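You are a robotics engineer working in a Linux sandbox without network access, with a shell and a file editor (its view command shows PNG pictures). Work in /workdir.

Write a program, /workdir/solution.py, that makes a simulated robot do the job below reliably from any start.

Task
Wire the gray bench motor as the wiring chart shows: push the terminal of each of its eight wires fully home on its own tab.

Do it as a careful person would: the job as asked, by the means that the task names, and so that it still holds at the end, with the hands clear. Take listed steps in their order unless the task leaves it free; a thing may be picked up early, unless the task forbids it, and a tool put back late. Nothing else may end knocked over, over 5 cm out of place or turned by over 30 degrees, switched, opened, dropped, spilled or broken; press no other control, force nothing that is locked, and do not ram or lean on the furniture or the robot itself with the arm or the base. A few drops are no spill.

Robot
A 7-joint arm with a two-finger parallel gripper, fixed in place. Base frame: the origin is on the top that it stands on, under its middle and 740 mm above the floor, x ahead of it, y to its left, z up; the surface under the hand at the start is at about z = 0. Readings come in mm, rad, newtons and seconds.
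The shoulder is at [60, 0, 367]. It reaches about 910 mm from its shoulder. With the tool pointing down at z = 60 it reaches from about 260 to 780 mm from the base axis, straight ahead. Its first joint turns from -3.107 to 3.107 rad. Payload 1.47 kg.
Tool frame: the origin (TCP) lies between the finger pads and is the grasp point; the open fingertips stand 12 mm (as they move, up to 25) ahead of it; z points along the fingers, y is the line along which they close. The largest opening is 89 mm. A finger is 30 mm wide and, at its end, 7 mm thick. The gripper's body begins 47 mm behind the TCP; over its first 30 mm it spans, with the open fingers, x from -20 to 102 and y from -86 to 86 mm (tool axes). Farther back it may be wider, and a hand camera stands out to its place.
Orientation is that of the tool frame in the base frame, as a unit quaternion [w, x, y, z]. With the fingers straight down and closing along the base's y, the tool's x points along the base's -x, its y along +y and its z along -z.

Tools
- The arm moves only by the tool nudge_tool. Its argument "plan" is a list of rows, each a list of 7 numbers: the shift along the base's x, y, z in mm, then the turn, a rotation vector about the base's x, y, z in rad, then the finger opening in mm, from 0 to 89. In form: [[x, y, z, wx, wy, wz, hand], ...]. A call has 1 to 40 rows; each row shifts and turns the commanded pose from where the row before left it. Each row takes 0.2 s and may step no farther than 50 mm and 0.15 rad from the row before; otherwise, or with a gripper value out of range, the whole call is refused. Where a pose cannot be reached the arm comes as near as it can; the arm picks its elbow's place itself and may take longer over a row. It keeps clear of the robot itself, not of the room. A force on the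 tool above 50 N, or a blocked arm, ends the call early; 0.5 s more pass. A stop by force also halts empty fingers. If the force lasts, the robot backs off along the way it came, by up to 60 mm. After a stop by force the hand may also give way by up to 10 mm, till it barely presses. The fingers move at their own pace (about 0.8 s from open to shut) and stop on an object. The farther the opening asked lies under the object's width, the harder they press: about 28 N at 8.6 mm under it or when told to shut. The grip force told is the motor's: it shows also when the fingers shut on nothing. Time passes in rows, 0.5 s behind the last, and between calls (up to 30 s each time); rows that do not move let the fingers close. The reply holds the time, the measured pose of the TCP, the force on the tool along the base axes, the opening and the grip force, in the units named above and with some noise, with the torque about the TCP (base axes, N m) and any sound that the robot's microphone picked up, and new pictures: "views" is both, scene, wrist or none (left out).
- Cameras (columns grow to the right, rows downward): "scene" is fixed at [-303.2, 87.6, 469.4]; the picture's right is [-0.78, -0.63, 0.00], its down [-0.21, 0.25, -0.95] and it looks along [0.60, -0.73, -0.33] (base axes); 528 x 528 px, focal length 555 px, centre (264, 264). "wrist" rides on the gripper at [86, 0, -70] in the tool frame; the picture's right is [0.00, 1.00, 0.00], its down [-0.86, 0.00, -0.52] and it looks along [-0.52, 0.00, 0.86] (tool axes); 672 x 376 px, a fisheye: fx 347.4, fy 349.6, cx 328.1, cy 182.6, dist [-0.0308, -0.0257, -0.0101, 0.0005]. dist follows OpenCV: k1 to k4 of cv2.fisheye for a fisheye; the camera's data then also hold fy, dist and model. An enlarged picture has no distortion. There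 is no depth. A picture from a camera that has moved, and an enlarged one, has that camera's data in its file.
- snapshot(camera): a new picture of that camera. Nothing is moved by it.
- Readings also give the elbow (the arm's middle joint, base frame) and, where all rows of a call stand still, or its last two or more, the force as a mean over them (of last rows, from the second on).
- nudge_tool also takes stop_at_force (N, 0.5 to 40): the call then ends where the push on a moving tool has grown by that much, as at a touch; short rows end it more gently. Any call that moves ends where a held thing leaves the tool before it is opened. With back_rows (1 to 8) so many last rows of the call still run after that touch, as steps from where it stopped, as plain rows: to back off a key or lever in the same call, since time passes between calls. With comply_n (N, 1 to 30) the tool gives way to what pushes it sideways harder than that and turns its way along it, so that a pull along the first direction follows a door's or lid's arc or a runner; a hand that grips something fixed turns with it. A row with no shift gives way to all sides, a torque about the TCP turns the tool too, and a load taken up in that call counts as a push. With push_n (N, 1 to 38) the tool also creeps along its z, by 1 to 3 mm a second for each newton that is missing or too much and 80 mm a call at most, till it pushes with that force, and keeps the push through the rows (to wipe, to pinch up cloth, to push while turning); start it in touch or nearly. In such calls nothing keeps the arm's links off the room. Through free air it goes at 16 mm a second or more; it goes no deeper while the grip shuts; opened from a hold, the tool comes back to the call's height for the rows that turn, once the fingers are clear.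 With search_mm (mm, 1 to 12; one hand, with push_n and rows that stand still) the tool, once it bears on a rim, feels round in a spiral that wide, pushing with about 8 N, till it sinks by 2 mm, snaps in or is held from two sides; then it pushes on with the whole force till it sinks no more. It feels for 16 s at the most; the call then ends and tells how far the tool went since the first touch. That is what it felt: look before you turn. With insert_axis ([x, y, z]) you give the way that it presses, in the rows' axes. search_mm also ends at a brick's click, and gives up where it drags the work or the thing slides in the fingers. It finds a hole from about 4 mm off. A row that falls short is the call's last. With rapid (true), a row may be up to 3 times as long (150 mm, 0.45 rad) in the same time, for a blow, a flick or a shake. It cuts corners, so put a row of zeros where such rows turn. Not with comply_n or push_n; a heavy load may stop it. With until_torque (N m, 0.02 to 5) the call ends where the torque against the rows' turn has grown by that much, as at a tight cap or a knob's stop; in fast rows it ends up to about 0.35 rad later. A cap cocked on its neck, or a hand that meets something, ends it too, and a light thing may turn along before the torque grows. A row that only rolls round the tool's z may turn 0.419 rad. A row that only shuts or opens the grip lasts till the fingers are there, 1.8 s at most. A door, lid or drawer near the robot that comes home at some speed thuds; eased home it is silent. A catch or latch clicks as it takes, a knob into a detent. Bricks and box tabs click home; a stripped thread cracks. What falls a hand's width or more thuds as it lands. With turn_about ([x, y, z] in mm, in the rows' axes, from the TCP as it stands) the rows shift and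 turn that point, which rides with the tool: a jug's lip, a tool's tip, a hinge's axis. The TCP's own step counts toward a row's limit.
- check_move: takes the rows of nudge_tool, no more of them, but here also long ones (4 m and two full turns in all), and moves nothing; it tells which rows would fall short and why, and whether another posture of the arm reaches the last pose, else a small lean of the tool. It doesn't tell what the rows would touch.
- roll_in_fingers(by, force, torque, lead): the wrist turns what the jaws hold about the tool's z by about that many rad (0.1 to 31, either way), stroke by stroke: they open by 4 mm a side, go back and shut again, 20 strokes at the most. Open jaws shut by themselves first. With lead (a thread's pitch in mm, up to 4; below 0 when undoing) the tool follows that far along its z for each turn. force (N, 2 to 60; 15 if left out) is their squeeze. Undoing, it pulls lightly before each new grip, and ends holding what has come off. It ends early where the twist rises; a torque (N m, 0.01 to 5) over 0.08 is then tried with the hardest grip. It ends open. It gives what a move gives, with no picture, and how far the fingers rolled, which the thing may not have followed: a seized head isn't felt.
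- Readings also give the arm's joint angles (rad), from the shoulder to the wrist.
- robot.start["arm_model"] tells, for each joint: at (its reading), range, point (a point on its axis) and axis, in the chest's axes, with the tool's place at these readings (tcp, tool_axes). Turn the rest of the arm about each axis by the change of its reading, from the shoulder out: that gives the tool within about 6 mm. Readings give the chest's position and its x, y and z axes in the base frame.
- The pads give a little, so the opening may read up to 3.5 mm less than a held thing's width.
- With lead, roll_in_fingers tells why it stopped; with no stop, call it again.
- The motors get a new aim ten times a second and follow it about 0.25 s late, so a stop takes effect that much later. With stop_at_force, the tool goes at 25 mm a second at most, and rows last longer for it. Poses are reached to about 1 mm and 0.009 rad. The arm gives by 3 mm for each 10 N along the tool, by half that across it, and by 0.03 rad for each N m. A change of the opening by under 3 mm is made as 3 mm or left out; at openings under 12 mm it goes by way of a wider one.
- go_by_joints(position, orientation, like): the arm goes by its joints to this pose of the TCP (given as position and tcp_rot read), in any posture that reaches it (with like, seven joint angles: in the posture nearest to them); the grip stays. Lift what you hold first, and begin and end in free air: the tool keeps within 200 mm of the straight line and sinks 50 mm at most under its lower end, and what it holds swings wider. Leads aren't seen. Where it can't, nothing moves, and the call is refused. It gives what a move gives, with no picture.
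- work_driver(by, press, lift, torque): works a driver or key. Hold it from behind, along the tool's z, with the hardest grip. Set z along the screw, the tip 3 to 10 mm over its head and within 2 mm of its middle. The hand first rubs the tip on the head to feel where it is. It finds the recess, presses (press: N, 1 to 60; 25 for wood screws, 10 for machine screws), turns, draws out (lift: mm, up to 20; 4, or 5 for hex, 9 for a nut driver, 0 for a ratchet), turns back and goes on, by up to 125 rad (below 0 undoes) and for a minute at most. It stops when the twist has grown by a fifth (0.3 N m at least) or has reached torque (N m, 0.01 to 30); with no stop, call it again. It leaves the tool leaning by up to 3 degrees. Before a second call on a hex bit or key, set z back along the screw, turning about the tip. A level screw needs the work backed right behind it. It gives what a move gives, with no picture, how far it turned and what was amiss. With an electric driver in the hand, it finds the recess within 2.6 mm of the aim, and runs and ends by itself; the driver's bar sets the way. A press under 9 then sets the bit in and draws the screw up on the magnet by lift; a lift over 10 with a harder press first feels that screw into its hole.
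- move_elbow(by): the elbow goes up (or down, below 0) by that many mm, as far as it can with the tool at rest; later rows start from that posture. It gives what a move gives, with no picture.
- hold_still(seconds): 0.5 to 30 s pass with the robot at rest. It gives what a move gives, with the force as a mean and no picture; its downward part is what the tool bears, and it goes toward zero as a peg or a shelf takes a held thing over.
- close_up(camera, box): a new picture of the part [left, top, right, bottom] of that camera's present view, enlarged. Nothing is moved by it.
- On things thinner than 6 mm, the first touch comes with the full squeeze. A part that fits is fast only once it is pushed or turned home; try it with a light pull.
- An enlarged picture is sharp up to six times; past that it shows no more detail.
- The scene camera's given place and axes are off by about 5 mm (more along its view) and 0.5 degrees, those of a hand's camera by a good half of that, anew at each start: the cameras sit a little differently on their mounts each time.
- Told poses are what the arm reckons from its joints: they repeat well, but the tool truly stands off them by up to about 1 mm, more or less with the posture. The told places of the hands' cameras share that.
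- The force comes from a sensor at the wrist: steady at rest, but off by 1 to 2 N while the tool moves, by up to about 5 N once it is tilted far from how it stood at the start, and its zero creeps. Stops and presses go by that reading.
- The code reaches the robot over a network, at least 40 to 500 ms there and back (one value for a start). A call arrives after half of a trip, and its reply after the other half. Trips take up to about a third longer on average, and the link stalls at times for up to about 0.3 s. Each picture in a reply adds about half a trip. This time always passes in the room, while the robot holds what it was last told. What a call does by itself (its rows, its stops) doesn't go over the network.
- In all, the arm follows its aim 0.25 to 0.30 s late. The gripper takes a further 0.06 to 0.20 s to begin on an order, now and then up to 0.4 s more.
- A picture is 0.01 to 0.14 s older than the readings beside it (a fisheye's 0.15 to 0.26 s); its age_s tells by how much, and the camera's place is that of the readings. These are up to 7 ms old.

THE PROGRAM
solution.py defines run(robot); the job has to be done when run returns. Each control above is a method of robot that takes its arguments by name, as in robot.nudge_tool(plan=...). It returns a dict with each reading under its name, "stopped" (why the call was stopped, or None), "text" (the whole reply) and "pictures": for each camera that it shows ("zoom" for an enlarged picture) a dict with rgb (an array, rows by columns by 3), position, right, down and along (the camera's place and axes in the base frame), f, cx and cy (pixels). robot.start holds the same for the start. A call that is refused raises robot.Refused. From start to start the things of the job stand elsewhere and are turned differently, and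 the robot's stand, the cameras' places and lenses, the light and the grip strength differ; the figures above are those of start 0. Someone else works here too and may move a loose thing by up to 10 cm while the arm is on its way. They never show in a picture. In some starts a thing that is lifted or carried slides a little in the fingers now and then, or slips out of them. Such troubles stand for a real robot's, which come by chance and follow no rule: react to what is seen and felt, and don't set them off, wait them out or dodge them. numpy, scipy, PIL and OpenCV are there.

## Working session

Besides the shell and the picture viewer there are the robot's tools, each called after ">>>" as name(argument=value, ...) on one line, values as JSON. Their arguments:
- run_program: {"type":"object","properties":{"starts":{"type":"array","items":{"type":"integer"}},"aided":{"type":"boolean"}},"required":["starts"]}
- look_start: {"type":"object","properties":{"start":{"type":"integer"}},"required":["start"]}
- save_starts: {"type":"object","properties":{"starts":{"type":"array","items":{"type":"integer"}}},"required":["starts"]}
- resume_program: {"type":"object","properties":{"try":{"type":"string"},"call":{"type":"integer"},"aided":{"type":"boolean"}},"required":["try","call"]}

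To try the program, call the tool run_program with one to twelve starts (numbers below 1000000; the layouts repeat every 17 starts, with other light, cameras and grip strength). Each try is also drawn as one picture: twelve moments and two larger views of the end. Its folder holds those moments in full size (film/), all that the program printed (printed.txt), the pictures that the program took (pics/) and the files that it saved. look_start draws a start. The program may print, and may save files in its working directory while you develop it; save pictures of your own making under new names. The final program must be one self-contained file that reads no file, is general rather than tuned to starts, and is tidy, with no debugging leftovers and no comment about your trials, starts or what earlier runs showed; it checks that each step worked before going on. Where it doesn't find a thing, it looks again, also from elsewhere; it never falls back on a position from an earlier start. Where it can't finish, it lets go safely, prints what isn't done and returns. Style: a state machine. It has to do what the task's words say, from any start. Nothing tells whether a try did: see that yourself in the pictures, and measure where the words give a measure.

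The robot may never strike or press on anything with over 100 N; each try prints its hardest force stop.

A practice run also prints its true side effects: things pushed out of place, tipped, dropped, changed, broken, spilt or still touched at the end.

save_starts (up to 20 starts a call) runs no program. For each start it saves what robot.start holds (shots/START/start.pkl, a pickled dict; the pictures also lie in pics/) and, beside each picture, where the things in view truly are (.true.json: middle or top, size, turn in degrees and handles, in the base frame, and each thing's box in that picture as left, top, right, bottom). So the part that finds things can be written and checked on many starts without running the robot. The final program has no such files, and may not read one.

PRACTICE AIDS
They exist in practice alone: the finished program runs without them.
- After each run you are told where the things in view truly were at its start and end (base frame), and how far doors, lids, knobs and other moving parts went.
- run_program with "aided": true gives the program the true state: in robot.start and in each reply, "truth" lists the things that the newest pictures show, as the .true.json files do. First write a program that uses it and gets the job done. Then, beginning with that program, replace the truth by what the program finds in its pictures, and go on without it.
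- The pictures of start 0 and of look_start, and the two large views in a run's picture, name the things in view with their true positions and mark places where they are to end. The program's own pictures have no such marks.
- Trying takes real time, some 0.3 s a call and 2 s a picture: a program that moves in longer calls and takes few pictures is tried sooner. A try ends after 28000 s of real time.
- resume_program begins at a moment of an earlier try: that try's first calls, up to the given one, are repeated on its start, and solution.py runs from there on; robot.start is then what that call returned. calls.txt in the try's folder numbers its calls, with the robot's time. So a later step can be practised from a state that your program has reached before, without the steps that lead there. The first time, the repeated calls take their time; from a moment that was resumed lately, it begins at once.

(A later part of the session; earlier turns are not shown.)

>>> run_program(starts=[10,2,4,9,6,14], aided=true)

```text
start 10: the program ran to its end; ended at 36 s after 37 calls; force stops 1, the hardest at 64 N; side effects: none; picture: runs/014_start10/film.png
truly, at the start (base frame, mm): white motor wire middle [313.0, 222.0, 12.0]; white spade terminal middle [374.0, 225.0, 3.0], turned -88.0 degrees; black motor wire middle [294.0, 192.0, 9.0]; black spade terminal middle [373.0, 151.0, 3.0], turned -86.0 degrees; green motor wire middle [272.0, 158.0, 8.0]; green spade terminal middle [351.0, 71.0, 3.0], turned -86.0 degrees; red motor wire middle [487.0, 217.0, 13.0]; red spade terminal middle [440.0, 204.0, 3.0], turned 94.0 degrees; orange motor wire middle [504.0, 204.0, 10.0]; orange spade terminal middle [446.0, 171.0, 3.0], turned 85.0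 degrees; brown motor wire middle [522.0, 192.0, 8.0]; brown spade terminal middle [453.0, 143.0, 3.0], turned 87.0 degrees; blue motor wire middle [554.0, 179.0, 7.0]; blue spade terminal middle [491.0, 115.0, 3.0], turned 94.0 degrees; yellow motor wire middle [541.0, 150.0, 7.0]; yellow spade terminal middle [436.0, 71.0, 3.0], turned 88.0 degrees
truly, at the end (base frame, mm): black motor wire middle [294.0, 192.0, 9.0]; black spade terminal middle [373.0, 151.0, 3.0], turned -86.0 degrees; green motor wire middle [272.0, 158.0, 8.0]; green spade terminal middle [351.0, 71.0, 3.0], turned -86.0 degrees; red motor wire middle [487.0, 217.0, 13.0]; orange motor wire middle [504.0, 204.0, 10.0]; orange spade terminal middle [446.0, 171.0, 3.0], turned 85.0 degrees; brown motor wire middle [522.0, 192.0, 8.0]; brown spade terminal middle [453.0, 143.0, 3.0], turned 87.0 degrees; blue motor wire middle [554.0, 179.0, 7.0]; blue spade terminal middle [491.0, 115.0, 3.0], turned 94.0 degrees; yellow motor wire middle [541.0, 150.0, 7.0]; yellow spade terminal middle [436.0, 71.0, 3.0], turned 88.0 degrees; bench motor cord middle [159.0, 351.0, 13.0]; bench motor plug middle [195.0, 443.0, 11.0], turned -90.0 degrees; hose nipple middle [13.0, 285.0, 29.0], turned 0.0 degrees
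7] [-0.171 -0.166 -0.397] [0.2, -0.2, -0.3] 88.8 0.1 
go [405.5 214.5 100. ] -> [334.9, 268.5, 144.8] [-0.191 -0.137 -0.347] [0.1, -3.9, 3.1] 88.1 0.0 stopped in row 1: the force on the tool passed its limit at 
  hold [335.1, 266.8, 145.9] [ 0.    -0.001 -0.012] [1.38, -1.94, 2.09] [0.02, 0.01, 0.03] 88.8 0.0
go [405.5 159.5 110. ] -> [405.3, 158.7, 110.7] [ 0.003 -0.004 -0.008] [0.1, -0.1, 0.0] 17.3 0.0 
go [457. 170.  73.] -> [411.4, 159.6, 106.3] [-0.044 -0.232 -1.623] [-0.1, -0.1, 0.1] 17.3 0.1 
  hold [411.4, 159.6, 106.4] [-0.044 -0.232 -1.625] [0.02, -0.17, 0.07] [0.02, 0.0, 0.01] 17.3 0.1
[2.222, -1.206, -1.686, 2.438, -1.545, 1.391, -3.061] [268.9, -188.0, 465.9]
go [464.  142.4  73. ] -> [411.5, 158.7, 106.6] [-0.042 -0.236 -1.66 ] [0.0, 0.3, 0.2] 17.3 0.0 
  hold [411.5, 158.6, 106.5] [-0.042 -0.236 -1.66 ] [-0.04, 0.1, 0.1] [-0.01, -0.04, 0.01] 17.3 0.0
[2.217, -1.223, -1.681, 2.44, -1.553, 1.408, -3.063] [269.1, -190.1, 462.0]
go [447.   70.6  73. ] -> [411.6, 156.1, 107.1] [-0.036 -0.244 -1.679] [0.6, 0.2, 0.2] 17.3 0.2 
  hold [411.7, 156.1, 106.8] [-0.038 -0.241 -1.68 ] [0.04, -0.1, 0.02] [0.0, 0.01, 0.0] 17.3 0.0
[2.21, -1.197, -1.684, 2.447, -1.546, 1.388, -3.061] [265.9, -189.9, 468.0]
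go [405.5 149.5 100. ] -> [369.9, 234.5, 134.0] [-0.245  0.024 -1.678] [0.0, 0.2, 0.0] 17.3 0.1 
go [362.  150.2  73. ] -> [325.6, 234.9, 106.7] [ 0.012  0.247 -1.684] [-0.1, 0.3, 0.1] 17.3 0.1 
  hold [326.0, 235.8, 106.9] [ 0.01   0.245 -1.684] [-0.01, 0.28, 0.01] [-0.07, 0.02, 0.01] 17.3 0.0
[2.224, -1.035, -1.787, 2.548, -1.223, 0.862, -0.106] [257.0, -174.1, 507.1]
go [340.   70.2  73. ] -> [303.6, 155.5, 107.2] [ 0.012  0.245 -1.684] [0.0, 0.3, -0.1] 17.3 0.1 
  hold [303.5, 155.7, 107.2] [ 0.01   0.245 -1.684] [0.02, 0.43, 0.02] [-0.06, 0.01, 0.01] 17.3 0.1
[1.843, -1.014, -1.716, 2.742, -1.243, 0.88, -0.279] [177.9, -229.9, 515.2]
go [330.5 164.5  45. ] -> [293.8, 247.2, 79.1] [ 0.023  0.238 -1.683] [-0.3, -9.2, 4.9] 17.3 0.2 
[2.313, -1.047, -1.888, 2.594, -1.386, 0.789, 0.12] [273.8, -160.1, 499.0] stops so far: 1, the hardest at 64 N
go [330.5 164.5  45. ] -> [293.7, 250.1, 79.0] [ 0.112  0.219 -1.684] [0.0, 0.4, -0.1] 17.3 0.1 
[2.311, -1.002, -1.909, 2.63, -1.501, 0.703, 0.56] [269.1, -156.0, 510.2] stops so far: 1, the hardest at 64 N
go [330.5 164.5  45. ] -> [293.9, 249.8, 79.0] [ 0.179  0.168 -1.682] [-0.3, 0.5, 0.0] 17.3 0.1 
[2.316, -0.967, -1.913, 2.658, -1.627, 0.677, 1.019] [267.0, -150.9, 519.0] stops so far: 1, the hardest at 64 N

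start 2: the program ran to its end; ended at 38 s after 37 calls; force stops 0; side effects: none; picture: runs/014_start2/film.png
truly, at the start (base frame, mm): white motor wire middle [447.0, 273.0, 12.0]; white spade terminal middle [500.0, 259.0, 3.0], turned -88.0 degrees; black motor wire middle [428.0, 248.0, 9.0]; black spade terminal middle [493.0, 202.0, 3.0], turned -88.0 degrees; green motor wire middle [405.0, 218.0, 8.0]; green spade terminal middle [471.0, 128.0, 3.0], turned -90.0 degrees; red motor wire middle [637.0, 274.0, 13.0]; red spade terminal middle [592.0, 271.0, 3.0], turned 97.0 degrees; orange motor wire middle [676.0, 265.0, 10.0]; orange spade terminal middle [646.0, 226.0, 3.0], turned 89.0 degrees; brown motor wire middle [661.0, 240.0, 9.0]; brown spade terminal middle [582.0, 200.0, 3.0], turned 87.0 degrees; blue motor wire middle [703.0, 233.0, 7.0]; blue spade terminal middle [636.0, 178.0, 3.0], turned 90.0 degrees; yellow motor wire middle [695.0, 220.0, 6.0]; yellow spade terminal middle [585.0, 160.0, 3.0], turned 98.0 degrees
truly, at the end (base frame, mm): white motor wire middle [447.0, 273.0, 12.0]; white spade terminal middle [500.0, 259.0, 3.0], turned -88.0 degrees; black motor wire middle [428.0, 248.0, 9.0]; black spade terminal middle [493.0, 202.0, 3.0], turned -88.0 degrees; green motor wire middle [405.0, 218.0, 8.0]; green spade terminal middle [471.0, 128.0, 3.0], turned -90.0 degrees; red motor wire middle [637.0, 274.0, 13.0]; red spade terminal middle [592.0, 271.0, 3.0], turned 97.0 degrees; orange motor wire middle [676.0, 265.0, 10.0]; orange spade terminal middle [646.0, 226.0, 3.0], turned 89.0 degrees; brown motor wire middle [661.0, 240.0, 9.0]; brown spade terminal middle [582.0, 200.0, 3.0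], turned 87.0 degrees; blue motor wire middle [703.0, 233.0, 7.0]; blue spade terminal middle [636.0, 178.0, 3.0], turned 90.0 degrees; yellow motor wire middle [695.0, 220.0, 6.0]; yellow spade terminal middle [585.0, 160.0, 3.0], turned 98.0 degrees
0.1, -0.2] 88.7 0.0 
go [555.5 264.5 100. ] -> [462.7, 317.7, 132.7] [-0.184 -0.158 -0.392] [-10.6, -16.8, 11.3] 89.9 1.9 
  hold [462.6, 318.0, 132.2] [-0.184 -0.155 -0.385] [-10.58, -16.18, 10.38] [0.01, 0.57, 0.78] 89.9 2.8
go [555.5 209.5 110. ] -> [466.8, 266.4, 140.1] [-0.167 -0.17  -0.419] [0.2, -0.1, -0.2] 16.8 0.0 
go [657.  225.8  73. ] -> [485.0, 270.0, 133.1] [ 0.038 -0.277 -1.684] [0.1, 0.3, -0.2] 16.8 0.1 
  hold [484.9, 270.2, 133.3] [ 0.041 -0.275 -1.687] [0.19, 0.13, -0.09] [0.01, 0.05, -0.02] 16.8 0.0
[2.609, -1.379, -1.627, 2.053, -1.623, 1.58, -3.053] [335.0, -101.0, 420.1]
go [593.  199.4  73. ] -> [420.8, 243.3, 133.6] [ 0.029 -0.27  -1.679] [0.3, 0.1, -0.3] 16.8 0.0 
  hold [421.2, 243.6, 133.5] [ 0.025 -0.27  -1.679] [0.2, 0.12, -0.1] [0.0, 0.04, -0.02] 16.8 0.1
[2.482, -1.358, -1.592, 2.285, -1.59, 1.59, -2.918] [319.0, -134.1, 428.0]
go [595.9 161.5  73. ] -> [423.0, 219.2, 133.4] [ 0.067 -0.268 -1.754] [0.3, 0.1, -0.1] 16.8 0.1 
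  hold [423.1, 219.4, 133.5] [ 0.067 -0.268 -1.755] [0.12, 0.15, -0.06] [0.0, 0.03, 0.0] 16.8 0.0
[2.375, -1.337, -1.592, 2.36, -1.611, 1.539, -3.061] [301.9, -160.0, 434.1]
go [555.5 199.5 100. ] -> [382.9, 257.1, 160.7] [-0.282 -0.036 -1.752] [0.4, 0.1, -0.2] 16.8 0.0 
go [482.  201.6  73. ] -> [308.5, 259.4, 133.3] [-0.051  0.274 -1.753] [0.3, 0.0, -0.2] 16.8 0.0 
  hold [308.7, 259.6, 133.5] [-0.051  0.274 -1.75 ] [0.09, 0.09, -0.03] [0.01, 0.02, 0.0] 16.8 0.0
[2.25, -1.241, -1.655, 2.512, -1.23, 1.103, 0.089] [275.9, -183.9, 458.0]
go [460. 128.  73.] -> [286.2, 186.3, 133.1] [-0.03   0.275 -1.754] [-0.3, -0.1, -0.1] 16.8 0.1 
  hold [287.0, 186.3, 132.9] [-0.032  0.275 -1.754] [-0.02, 0.03, 0.06] [0.02, 0.01, -0.01] 16.8 0.0
[1.901, -1.236, -1.604, 2.719, -1.246, 1.114, -0.003] [200.0, -245.0, 462.0]
go [480.5 214.5  45. ] -> [307.2, 272.2, 105.4] [-0.032  0.272 -1.754] [0.0, 0.0, 0.1] 16.8 0.1 
[2.325, -1.253, -1.754, 2.491, -1.326, 1.038, 0.175] [290.1, -170.0, 450.2] chest axes: [[1.0, 0.0, 0.0], [0.0, 1.0, 0.0], [0.0, 0.0, 1.0]]
go [480.5 214.5  45. ] -> [307.6, 273.1, 105.3] [ 0.061  0.268 -1.756] [-0.2, 0.1, 0.0] 16.8 0.1 
[2.29, -1.218, -1.768, 2.545, -1.415, 0.951, 0.569] [282.0, -176.0, 458.0] chest axes: [[1.0, 0.0, 0.0], [0.0, 1.0, 0.0], [0.0, 0.0, 1.0]]
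go [480.5 214.5  45. ] -> [307.0, 272.4, 105.4] [ 0.148  0.231 -1.759] [-0.1, 0.1, 0.3] 16.8 0.1 
[2.272, -1.168, -1.778, 2.595, -1.518, 0.881, 0.993] [276.0, -175.9, 472.1] chest axes: [[1.0, 0.0, 0.0], [0.0, 1.0, 0.0], [0.0, 0.0, 1.0]]

start 4: the program ran to its end; ended at 49 s after 37 calls; force stops 0; side effects: none; picture: runs/014_start4/film.png
truly, at the start (base frame, mm): white motor wire middle [258.0, -361.0, 12.0]; white spade terminal middle [231.0, -422.0, 3.0], turned 178.0 degrees; black motor wire middle [252.0, -317.0, 9.0]; black spade terminal middle [207.0, -370.0, 3.0], turned -173.0 degrees; green motor wire middle [226.0, -307.0, 8.0]; green spade terminal middle [159.0, -380.0, 3.0], turned 179.0 degrees; red motor wire middle [293.0, -564.0, 22.0]; red spade terminal middle [284.0, -538.0, 3.0], turned 4.0 degrees; orange motor wire middle [260.0, -549.0, 10.0]; orange spade terminal middle [227.0, -483.0, 3.0], turned -6.0 degrees; brown motor wire middle [250.0, -588.0, 8.0]; brown spade terminal middle [208.0, -535.0, 3.0], turned 2.0 degrees; blue motor wire middle [230.0, -589.0, 7.0]; blue spade terminal middle [166.0, -504.0, 3.0], turned 4.0 degrees; yellow motor wire middle [203.0, -600.0, 6.0]; yellow spade terminal middle [104.0, -506.0, 3.0], turned -2.0 degrees
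truly, at the end (base frame, mm): white motor wire middle [258.0, -361.0, 12.0]; white spade terminal middle [231.0, -422.0, 3.0], turned 178.0 degrees; black motor wire middle [252.0, -317.0, 9.0]; black spade terminal middle [207.0, -370.0, 3.0], turned -173.0 degrees; green motor wire middle [226.0, -307.0, 8.0]; green spade terminal middle [159.0, -380.0, 3.0], turned 179.0 degrees; red motor wire middle [293.0, -564.0, 22.0]; red spade terminal middle [284.0, -538.0, 3.0], turned 4.0 degrees; orange motor wire middle [260.0, -549.0, 10.0]; orange spade terminal middle [227.0, -483.0, 3.0], turned -6.0 degrees; brown motor wire middle [250.0, -588.0, 8.0]; brown spade terminal middle [208.0, -535.0, 3.0], turned 2.0 degrees; blue motor wire middle [230.0, -589.0, 7.0]; blue spade terminal middle [166.0, -504.0, 3.0], turned 4.0 degrees; yellow motor wire middle [203.0, -600.0, 6.0]; yellow spade terminal middle [104.0, -506.0, 3.0], turned -2.0 degrees
 0.3] 88.8 0.1 
go [ 264.5 -455.5  100. ] -> [264.2, -455.3, 99.9] [0.    0.004 0.002] [0.2, 0.2, 0.1] 88.8 0.1 
  hold [263.8, -455.3, 99.9] [0.    0.004 0.002] [0.05, 0.13, 0.14] [-0.03, 0.0, -0.01] 88.8 0.0
go [ 209.5 -455.5  110. ] -> [209.7, -455.2, 110.2] [0.002 0.002 0.002] [0.0, 0.0, -0.1] 16.8 0.1 
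go [ 225.9 -493.9   73. ] -> [226.3, -493.8, 72.0] [0.003 0.003 0.001] [-0.2, 0.2, 0.3] 16.8 0.0 
  hold [226.5, -494.0, 72.2] [ 0.     0.003 -0.   ] [-0.05, 0.11, 0.11] [0.0, -0.01, 0.0] 16.8 0.0
[-1.534, 0.628, 0.284, 2.014, -0.33, 0.546, 0.661] [82.9, -212.0, 575.0]
go [ 208.4 -546.    73. ] -> [208.4, -545.5, 72.3] [ 0.001  0.004 -0.001] [0.3, 0.0, 0.0] 16.8 0.0 
  hold [208.0, -545.7, 72.6] [-0.003  0.006 -0.001] [0.12, 0.04, -0.19] [0.0, 0.02, -0.01] 16.8 0.0
[-1.602, 0.74, 0.321, 1.815, -0.37, 0.646, 0.476] [69.0, -235.0, 549.9]
go [ 103.6 -517.    73. ] -> [103.5, -516.0, 72.5] [ 0.001 -0.004  0.001] [0.0, 0.3, -0.1] 16.8 0.1 
  hold [103.8, -516.5, 72.5] [ 0.001 -0.001  0.001] [0.01, 0.1, -0.09] [0.0, 0.0, 0.0] 16.8 0.0
[-1.806, 0.627, 0.314, 2.025, -0.354, 0.543, 0.363] [26.2, -210.0, 575.2]
go [ 199.5 -455.5  100. ] -> [198.9, -455.3, 99.9] [ 0.    -0.004 -0.002] [-0.2, 0.1, -0.3] 16.8 0.1 
go [ 205.7 -359.1   73. ] -> [205.9, -358.1, 73.2] [ 0.     0.    -0.002] [0.3, 0.0, 0.2] 16.8 0.0 
  hold [205.9, -358.5, 72.4] [0.001 0.001 0.002] [0.02, -0.01, -0.03] [0.01, 0.01, 0.0] 16.8 0.0
[-0.702, 0.365, -0.405, 2.52, 0.464, 0.318, 3.063] [161.0, -112.0, 623.0]
go [ 159.2 -369.    73. ] -> [159.8, -368.3, 72.5] [ 0.004 -0.001  0.   ] [0.4, -0.2, 0.1] 16.8 0.1 
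  hold [159.7, -368.3, 72.4] [ 0.003 -0.     0.   ] [0.07, 0.0, -0.13] [0.01, 0.02, 0.0] 16.8 0.0
[-0.665, 0.387, -0.539, 2.524, 0.616, 0.344, 2.969] [163.0, -115.0, 621.1]
go [ 214.5 -380.5   45. ] -> [214.6, -379.6, 43.6] [-0.001  0.007 -0.001] [-0.2, -0.2, -0.1] 16.8 0.1 
[-0.532, 0.567, -0.534, 2.381, 0.824, 0.374, 2.932] [214.9, -122.0, 590.2] chest axes: [[1.0, 0.0, 0.0], [0.0, 1.0, 0.0], [0.0, 0.0, 1.0]]
go [ 214.5 -380.5   45. ] -> [214.9, -379.7, 44.4] [-0.002  0.003  0.001] [0.0, 0.1, 0.1] 16.8 0.0 
[-0.199, 0.75, -0.859, 2.337, 1.171, 0.592, 3.061] [272.8, -83.1, 557.9] chest axes: [[1.0, 0.0001, 0.0], [-0.0001, 1.0, 0.0], [0.0, 0.0, 1.0]]
go [ 214.5 -380.5   45. ] -> [215.4, -380.1, 44.3] [ 0.001 -0.002  0.233] [0.3, 0.0, -0.2] 16.8 0.0 
[0.136, 1.274, -1.241, 2.306, 1.562, 1.134, 3.061] [349.1, -10.1, 436.2] chest axes: [[1.0, 0.0001, 0.0], [-0.0001, 1.0, 0.0], [0.0, 0.0, 1.0]]

start 9: the program ran to its end; ended at 38 s after 37 calls; force stops 0; side effects: none; picture: runs/014_start9/film.png
truly, at the start (base frame, mm): white motor wire middle [335.0, -434.0, 13.0]; white spade terminal middle [325.0, -474.0, 3.0], turned 179.0 degrees; black motor wire middle [310.0, -411.0, 9.0]; black spade terminal middle [267.0, -456.0, 3.0], turned -175.0 degrees; green motor wire middle [280.0, -394.0, 8.0]; green spade terminal middle [195.0, -451.0, 3.0], turned 178.0 degrees; red motor wire middle [320.0, -630.0, 13.0]; red spade terminal middle [325.0, -583.0, 3.0], turned -8.0 degrees; orange motor wire middle [312.0, -670.0, 10.0]; orange spade terminal middle [274.0, -632.0, 3.0], turned 0.0 degrees; brown motor wire middle [296.0, -667.0, 9.0]; brown spade terminal middle [244.0, -591.0, 3.0], turned -5.0 degrees; blue motor wire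 middle [285.0, -703.0, 7.0]; blue spade terminal middle [235.0, -635.0, 3.0], turned -2.0 degrees; yellow motor wire middle [256.0, -719.0, 6.0]; yellow spade terminal middle [154.0, -646.0, 3.0], turned -5.0 degrees
truly, at the end (base frame, mm): white motor wire middle [335.0, -434.0, 13.0]; white spade terminal middle [325.0, -474.0, 3.0], turned 179.0 degrees; black motor wire middle [310.0, -411.0, 9.0]; black spade terminal middle [267.0, -456.0, 3.0], turned -175.0 degrees; green motor wire middle [280.0, -394.0, 8.0]; green spade terminal middle [195.0, -451.0, 3.0], turned 178.0 degrees; red motor wire middle [320.0, -630.0, 13.0]; red spade terminal middle [325.0, -583.0, 3.0], turned -8.0 degrees; orange motor wire middle [312.0, -670.0, 10.0]; orange spade terminal middle [274.0, -632.0, 3.0], turned 0.0 degrees; brown motor wire middle [296.0, -667.0, 9.0]; brown spade terminal middle [244.0, -591.0, 3.0], turned -5.0 degrees; blue motor wire middle [285.0, -703.0, 7.0]; blue spade terminal middle [235.0, -635.0, 3.0], turned -2.0 degrees; yellow motor wire middle [256.0, -719.0, 6.0]; bench motor cord middle [451.0, -309.0, 13.0]
8.9 0.1 
go [ 314.5 -555.5  100. ] -> [313.4, -556.3, 100.8] [ 0.     0.002 -0.002] [-0.3, 0.1, -0.2] 88.9 0.1 
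  hold [313.4, -556.2, 100.7] [0.    0.002 0.   ] [-0.2, -0.03, -0.28] [0.03, -0.03, -0.01] 88.9 0.2
go [ 259.5 -555.5  110. ] -> [258.6, -555.8, 110.2] [0.    0.    0.002] [-0.1, 0.2, -0.2] 17.1 0.1 
go [ 274. -643.   73.] -> [272.9, -643.8, 73.6] [0. 0. 0.] [-0.6, -0.4, -0.3] 17.1 0.0 
  hold [272.9, -643.8, 74.0] [-0.003  0.    -0.001] [-0.34, -0.35, -0.1] [0.05, -0.08, -0.01] 17.1 0.1
[-1.178, 1.066, -0.119, 1.15, 0.127, 0.93, 0.26] [161.9, -263.0, 463.0]
go [ 243. -602.   73.] -> [242.3, -602.5, 74.0] [-0.001 -0.001  0.007] [-0.3, 0.1, 0.0] 17.1 0.0 
  hold [242.2, -602.7, 73.8] [-0.001  0.001  0.007] [-0.14, -0.05, -0.05] [0.01, -0.05, -0.01] 17.1 0.0
[-1.168, 0.888, -0.14, 1.491, 0.154, 0.773, 0.286] [154.9, -242.0, 512.0]
go [ 153. -657.   73.] -> [153.9, -657.5, 73.2] [0.    0.    0.004] [-0.3, 0.1, -0.2] 17.1 0.1 
  hold [153.7, -657.5, 73.1] [0.    0.    0.001] [-0.33, -0.09, -0.37] [-0.01, -0.04, 0.0] 17.1 0.1
[-1.328, 1.012, -0.15, 1.258, 0.164, 0.883, 0.143] [119.0, -269.9, 478.0]
go [ 249.5 -555.5  100. ] -> [249.7, -556.6, 101.2] [0.004 0.    0.   ] [-0.2, -0.2, -0.1] 17.1 0.2 
go [ 266. -445.   73.] -> [265.2, -446.6, 72.6] [-0.003 -0.     0.002] [0.0, 0.1, -0.4] 17.1 0.1 
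  hold [265.6, -446.6, 73.5] [-0.003 -0.     0.005] [-0.19, -0.07, -0.07] [-0.01, -0.06, -0.01] 17.1 0.0
[-0.424, 0.698, -0.7, 2.1, 0.785, 0.623, 2.943] [246.0, -120.9, 566.1]
go [ 195.4 -440.    73. ] -> [194.5, -440.6, 73.3] [-0.001 -0.001  0.001] [-0.2, 0.4, 0.0] 17.1 0.1 
  hold [194.6, -440.9, 73.2] [-0.003  0.     0.001] [-0.06, -0.08, -0.01] [0.0, -0.02, -0.01] 17.1 0.1
[-0.483, 0.651, -0.742, 2.213, 0.836, 0.581, 2.885] [228.0, -128.1, 577.0]
go [ 264.5 -480.5   45. ] -> [264.5, -481.9, 44.6] [-0.     0.003 -0.006] [-0.2, -0.1, -0.2] 17.1 0.0 
[-0.532, 0.836, -0.646, 1.944, 0.827, 0.649, 3.002] [255.9, -152.0, 531.9] chest axes: [[1.0, 0.0, 0.0], [0.0, 1.0, 0.0], [0.0, 0.0, 1.0]]
go [ 264.5 -480.5   45. ] -> [262.9, -481.0, 46.5] [-0.01  -0.017  0.025] [0.5, -0.2, 0.1] 17.1 0.1 
[-0.058, 1.58, -1.391, 1.909, 1.66, 1.401, 3.058] [348.9, -67.9, 354.9] chest axes: [[1.0, 0.0001, 0.0], [-0.0001, 1.0, 0.0], [0.0, 0.0, 1.0]]
go [ 264.5 -480.5   45. ] -> [262.8, -481.1, 46.5] [-0.012 -0.017  0.374] [0.1, -0.1, 0.0] 17.1 0.0 
[-0.059, 1.578, -1.389, 1.908, 1.66, 1.401, 3.058] [348.8, -69.1, 356.1] chest axes: [[1.0, 0.0, 0.0], [0.0, 1.0, 0.0], [0.0, 0.0, 1.0]]

start 6: the program ran to its end; ended at 43 s after 37 calls; force stops 0; side effects: none; picture: runs/014_start6/film.png
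truly, at the start (base frame, mm): white motor wire middle [325.0, -380.0, 12.0]; white spade terminal middle [305.0, -408.0, 3.0], turned -175.0 degrees; black motor wire middle [312.0, -386.0, 10.0]; black spade terminal middle [279.0, -466.0, 3.0], turned 174.0 degrees; green motor wire middle [269.0, -366.0, 8.0]; green spade terminal middle [175.0, -440.0, 3.0], turned -174.0 degrees; red motor wire middle [327.0, -598.0, 14.0]; red spade terminal middle [312.0, -559.0, 3.0], turned 6.0 degrees; orange motor wire middle [317.0, -627.0, 10.0]; orange spade terminal middle [282.0, -598.0, 3.0], turned -2.0 degrees; brown motor wire middle [307.0, -624.0, 8.0]; brown spade terminal middle [280.0, -552.0, 3.0], turned -5.0 degrees; blue motor wire middle [284.0, -630.0, 7.0]; blue spade terminal middle [232.0, -538.0, 3.0], turned 2.0 degrees; yellow motor wire middle [254.0, -642.0, 6.0]; yellow spade terminal middle [163.0, -539.0, 3.0], turned -3.0 degrees
truly, at the end (base frame, mm): white motor wire middle [325.0, -380.0, 12.0]; white spade terminal middle [305.0, -408.0, 3.0], turned -175.0 degrees; black motor wire middle [312.0, -386.0, 10.0]; black spade terminal middle [279.0, -466.0, 3.0], turned 174.0 degrees; green motor wire middle [269.0, -366.0, 8.0]; green spade terminal middle [175.0, -440.0, 3.0], turned -174.0 degrees; red motor wire middle [327.0, -598.0, 14.0]; red spade terminal middle [312.0, -559.0, 3.0], turned 6.0 degrees; blue motor wire middle [284.0, -630.0, 7.0]; blue spade terminal middle [232.0, -538.0, 3.0], turned 2.0 degrees; bench motor cord middle [451.0, -259.0, 13.0]; bench motor plug middle [543.0, -295.0, 11.0], turned -180.0 degrees; hose nipple middle [385.0, -113.0, 29.0], turned -90.0 degrees; hinge pin middle [325.0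, -54.0, 17.0], turned -111.0 degrees; pedal parts board middle [355.0, -65.0, 11.0], turned -90.0 degrees; return spring middle [385.0, -65.0, 24.0], turned -90.0 degrees
.8 0.1 
go [ 314.5 -505.5  100. ] -> [314.1, -506.0, 100.6] [-0.002  0.     0.   ] [0.2, 0.0, -0.1] 88.8 0.1 
  hold [314.1, -506.0, 100.6] [-0.002 -0.002  0.   ] [0.15, -0.2, 0.1] [0.03, 0.04, -0.01] 88.8 0.1
go [ 259.5 -505.5  110. ] -> [259.1, -505.3, 111.0] [-0.002  0.     0.002] [0.0, -0.4, 0.1] 16.4 0.0 
go [ 281.6 -609.    73. ] -> [280.8, -608.8, 73.0] [-0.003  0.     0.001] [-0.1, -0.2, -0.4] 16.4 0.1 
  hold [280.7, -609.1, 73.5] [-0.003  0.     0.001] [0.06, -0.15, -0.1] [0.02, 0.02, 0.0] 16.4 0.1
[-1.382, 0.958, 0.218, 1.374, -0.243, 0.836, 0.515] [122.1, -261.8, 493.9]
go [ 279. -563.   73.] -> [279.7, -563.3, 72.4] [-0.001  0.001 -0.002] [-0.1, -0.1, 0.0] 16.4 0.1 
  hold [279.7, -563.5, 72.5] [-0.003  0.    -0.002] [0.0, -0.08, -0.1] [0.01, 0.01, 0.0] 16.4 0.0
[-1.401, 0.827, 0.237, 1.627, -0.269, 0.716, 0.625] [115.0, -245.2, 528.0]
go [ 162.4 -550.    73. ] -> [162.5, -550.1, 72.9] [-0.003  0.     0.   ] [0.0, -0.3, 0.3] 16.4 0.1 
  hold [163.1, -549.9, 73.0] [-0.004  0.002  0.   ] [0.05, -0.22, 0.15] [0.03, 0.03, 0.0] 16.4 0.0
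[-1.592, 0.703, 0.218, 1.854, -0.25, 0.607, 0.405] [66.9, -229.1, 557.0]
go [ 249.5 -505.5  100. ] -> [249.7, -506.0, 99.9] [ 0.002 -0.002 -0.002] [-0.1, -0.1, 0.2] 16.4 0.3 
go [ 280.1 -455.1   73. ] -> [279.9, -455.3, 73.3] [-0.003  0.     0.001] [0.2, -0.2, 0.0] 16.4 0.0 
  hold [280.0, -455.4, 73.4] [-0.003  0.     0.001] [0.15, -0.14, 0.06] [0.02, 0.03, 0.0] 16.4 0.0
[-0.272, 0.846, -0.876, 2.019, 0.976, 0.766, 3.054] [282.0, -104.0, 536.2]
go [ 173.9 -429.1   73. ] -> [174.8, -429.4, 74.0] [-0.003 -0.    -0.001] [0.2, -0.1, 0.0] 16.4 0.1 
  hold [174.8, -429.4, 74.0] [-0.003 -0.    -0.001] [0.24, -0.05, 0.0] [0.01, 0.05, 0.01] 16.4 0.1
[-0.358, 0.709, -0.892, 2.257, 0.997, 0.648, 2.608] [247.9, -114.0, 568.3]
go [ 264.5 -430.5   45. ] -> [265.0, -430.9, 45.9] [-0.     0.003 -0.003] [-0.1, -0.2, 0.1] 16.4 0.1 
[-0.284, 0.836, -0.81, 2.107, 1.04, 0.672, 2.889] [281.1, -104.1, 536.2] chest axes: [[1.0, 0.0, 0.0], [0.0, 1.0, 0.0], [0.0, 0.0, 1.0]]
go [ 264.5 -430.5   45. ] -> [265.1, -430.6, 46.6] [-0.001 -0.008  0.008] [0.6, -0.2, -0.1] 16.4 0.1 
[0.044, 1.34, -1.255, 2.075, 1.524, 1.187, 3.065] [351.0, -36.9, 417.9] chest axes: [[1.0, 0.0, 0.0], [0.0, 1.0, 0.0], [0.0, 0.0, 1.0]]
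go [ 264.5 -430.5   45. ] -> [265.2, -430.5, 46.4] [-0.003 -0.008  0.36 ] [0.3, -0.1, 0.1] 16.4 0.1 
[0.042, 1.34, -1.253, 2.075, 1.522, 1.187, 3.063] [351.0, -36.9, 417.9] chest axes: [[1.0, 0.0, 0.0], [0.0, 1.0, 0.0], [0.0, 0.0, 1.0]]

start 14: the program ran to its end; ended at 50 s after 37 calls; force stops 0; side effects: none; picture: runs/014_start14/film.png
truly, at the start (base frame, mm): white motor wire middle [331.0, -341.0, 12.0]; white spade terminal middle [325.0, -389.0, 3.0], turned -180.0 degrees; black motor wire middle [298.0, -331.0, 9.0]; black spade terminal middle [253.0, -400.0, 3.0], turned -175.0 degrees; green motor wire middle [277.0, -312.0, 8.0]; green spade terminal middle [212.0, -393.0, 3.0], turned -179.0 degrees; red motor wire middle [318.0, -538.0, 13.0]; red spade terminal middle [311.0, -493.0, 3.0], turned -8.0 degrees; orange motor wire middle [312.0, -564.0, 10.0]; orange spade terminal middle [281.0, -514.0, 3.0], turned -3.0 degrees; brown motor wire middle [295.0, -571.0, 8.0]; brown spade terminal middle [248.0, -499.0, 3.0], turned 5.0 degrees; blue motor wire middle [278.0, -598.0, 7.0]; blue spade terminal middle [217.0, -527.0, 3.0], turned -2.0 degrees; yellow motor wire middle [263.0, -622.0, 6.0]; yellow spade terminal middle [184.0, -547.0, 3.0], turned -5.0 degrees
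truly, at the end (base frame, mm): white motor wire middle [331.0, -341.0, 12.0]; white spade terminal middle [325.0, -389.0, 3.0], turned -180.0 degrees; black motor wire middle [298.0, -331.0, 9.0]; black spade terminal middle [253.0, -400.0, 3.0], turned -175.0 degrees; green motor wire middle [277.0, -312.0, 8.0]; green spade terminal middle [212.0, -393.0, 3.0], turned -179.0 degrees; red motor wire middle [318.0, -538.0, 13.0]; red spade terminal middle [311.0, -493.0, 3.0], turned -8.0 degrees; orange motor wire middle [312.0, -564.0, 10.0]; brown spade terminal middle [248.0, -499.0, 3.0], turned 5.0 degrees; blue motor wire middle [278.0, -598.0, 7.0]; blue spade terminal middle [217.0, -527.0, 3.0], turned -2.0 degrees; yellow spade terminal middle [184.0, -547.0, 3.0], turned -5.0 degrees; bench motor cord middle [451.0, -209.0, 13.0]; bench motor plug middle [543.0, -245.0, 11.0], turned -180.0 degrees; dust cap middle [235.0, -70.0, 10.0], turned -90.0 degrees
0.0, 0.0, -0.2] 88.9 0.1 
go [ 314.5 -455.5  100. ] -> [313.6, -455.8, 101.0] [0.006 0.002 0.   ] [-0.1, -0.1, -0.1] 88.9 0.0 
  hold [313.7, -455.7, 100.8] [0.006 0.002 0.   ] [-0.07, -0.11, -0.17] [0.02, -0.01, 0.0] 88.9 0.1
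go [ 259.5 -455.5  110. ] -> [259.5, -455.9, 110.7] [0.004 0.002 0.002] [0.0, -0.1, -0.1] 16.6 0.1 
go [ 280.4 -525.    73. ] -> [280.4, -525.2, 72.9] [ 0.     0.008 -0.001] [-0.2, 0.0, 0.3] 16.6 0.1 
  hold [280.4, -525.4, 73.1] [ 0.     0.006 -0.004] [0.03, -0.09, 0.1] [0.01, 0.01, 0.0] 16.6 0.1
[-1.068, 0.721, -0.113, 1.803, 0.119, 0.627, 0.379] [167.0, -207.1, 553.1]
go [ 249. -510.   73.] -> [248.8, -510.4, 72.9] [ 0.     0.    -0.001] [-0.1, 0.0, -0.2] 16.6 0.2 
  hold [249.4, -510.2, 72.7] [ 0.001  0.001 -0.001] [0.08, -0.09, -0.3] [0.0, 0.0, 0.0] 16.6 0.1
[-1.159, 0.654, -0.058, 1.923, 0.065, 0.567, 0.225] [145.2, -203.2, 566.9]
go [ 183. -558.   73.] -> [183.2, -558.2, 72.8] [0.001 0.001 0.004] [0.0, -0.2, 0.1] 16.6 0.1 
  hold [183.2, -558.2, 72.8] [0.    0.003 0.004] [0.12, -0.05, 0.03] [0.0, 0.02, 0.0] 16.6 0.1
[-1.255, 0.724, -0.106, 1.796, 0.115, 0.628, 0.227] [127.0, -223.8, 552.1]
go [ 249.5 -455.5  100. ] -> [249.5, -456.1, 100.3] [ 0.006 -0.002 -0.004] [0.1, -0.5, -0.1] 16.6 0.1 
go [ 252. -389.   73.] -> [251.1, -389.9, 72.8] [-0.001 -0.004 -0.001] [-0.2, 0.1, 0.3] 16.6 0.1 
  hold [251.4, -389.8, 72.6] [-0.001 -0.004 -0.001] [-0.14, -0.04, 0.19] [0.02, -0.02, 0.0] 16.6 0.0
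[-0.38, 0.548, -0.66, 2.323, 0.761, 0.487, 2.962] [222.1, -100.1, 595.8]
go [ 211.8 -382.    73. ] -> [211.1, -383.0, 72.6] [-0.001 -0.001 -0.   ] [0.1, -0.2, -0.2] 16.6 0.0 
  hold [211.5, -383.0, 72.7] [-0.001 -0.001 -0.   ] [0.03, -0.23, -0.2] [0.04, 0.01, 0.01] 16.6 0.0
[-0.407, 0.51, -0.691, 2.402, 0.789, 0.456, 2.929] [211.0, -100.9, 603.0]
go [ 264.5 -380.5   45. ] -> [263.5, -381.3, 44.2] [ 0.001  0.001 -0.003] [0.0, 0.1, -0.1] 16.6 0.0 
[-0.347, 0.651, -0.637, 2.288, 0.909, 0.473, 2.985] [248.1, -101.1, 574.1] chest axes: [[1.0, 0.0, 0.0], [0.0, 1.0, 0.0], [0.0, 0.0, 1.0]]
go [ 264.5 -380.5   45. ] -> [262.4, -381.7, 44.4] [ 0.001 -0.004  0.014] [0.2, -0.3, -0.1] 16.6 0.0 
[0.162, 1.23, -1.21, 2.234, 1.51, 1.086, 3.054] [347.0, -2.9, 447.0] chest axes: [[1.0, 0.0, 0.0], [0.0, 1.0, 0.0], [0.0, 0.0, 1.0]]
go [ 264.5 -380.5   45. ] -> [262.3, -381.8, 44.4] [-0.    -0.004  0.354] [0.1, -0.3, -0.1] 16.6 0.0 
[0.173, 1.258, -1.223, 2.234, 1.525, 1.114, 3.061] [349.1, 0.0, 439.8] chest axes: [[1.0, 0.0, 0.0], [0.0, 1.0, 0.0], [0.0, 0.0, 1.0]]
```

```bash
cd /workdir; ls runs
```

```text
002_start10
003_start0
004_start0
005_start0
006_start0
007_start0
008_start0
009_start0
010_start0
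011_start0
012_start0
013_start15
014_start10
014_start14
014_start2
014_start4
014_start6
014_start9
```

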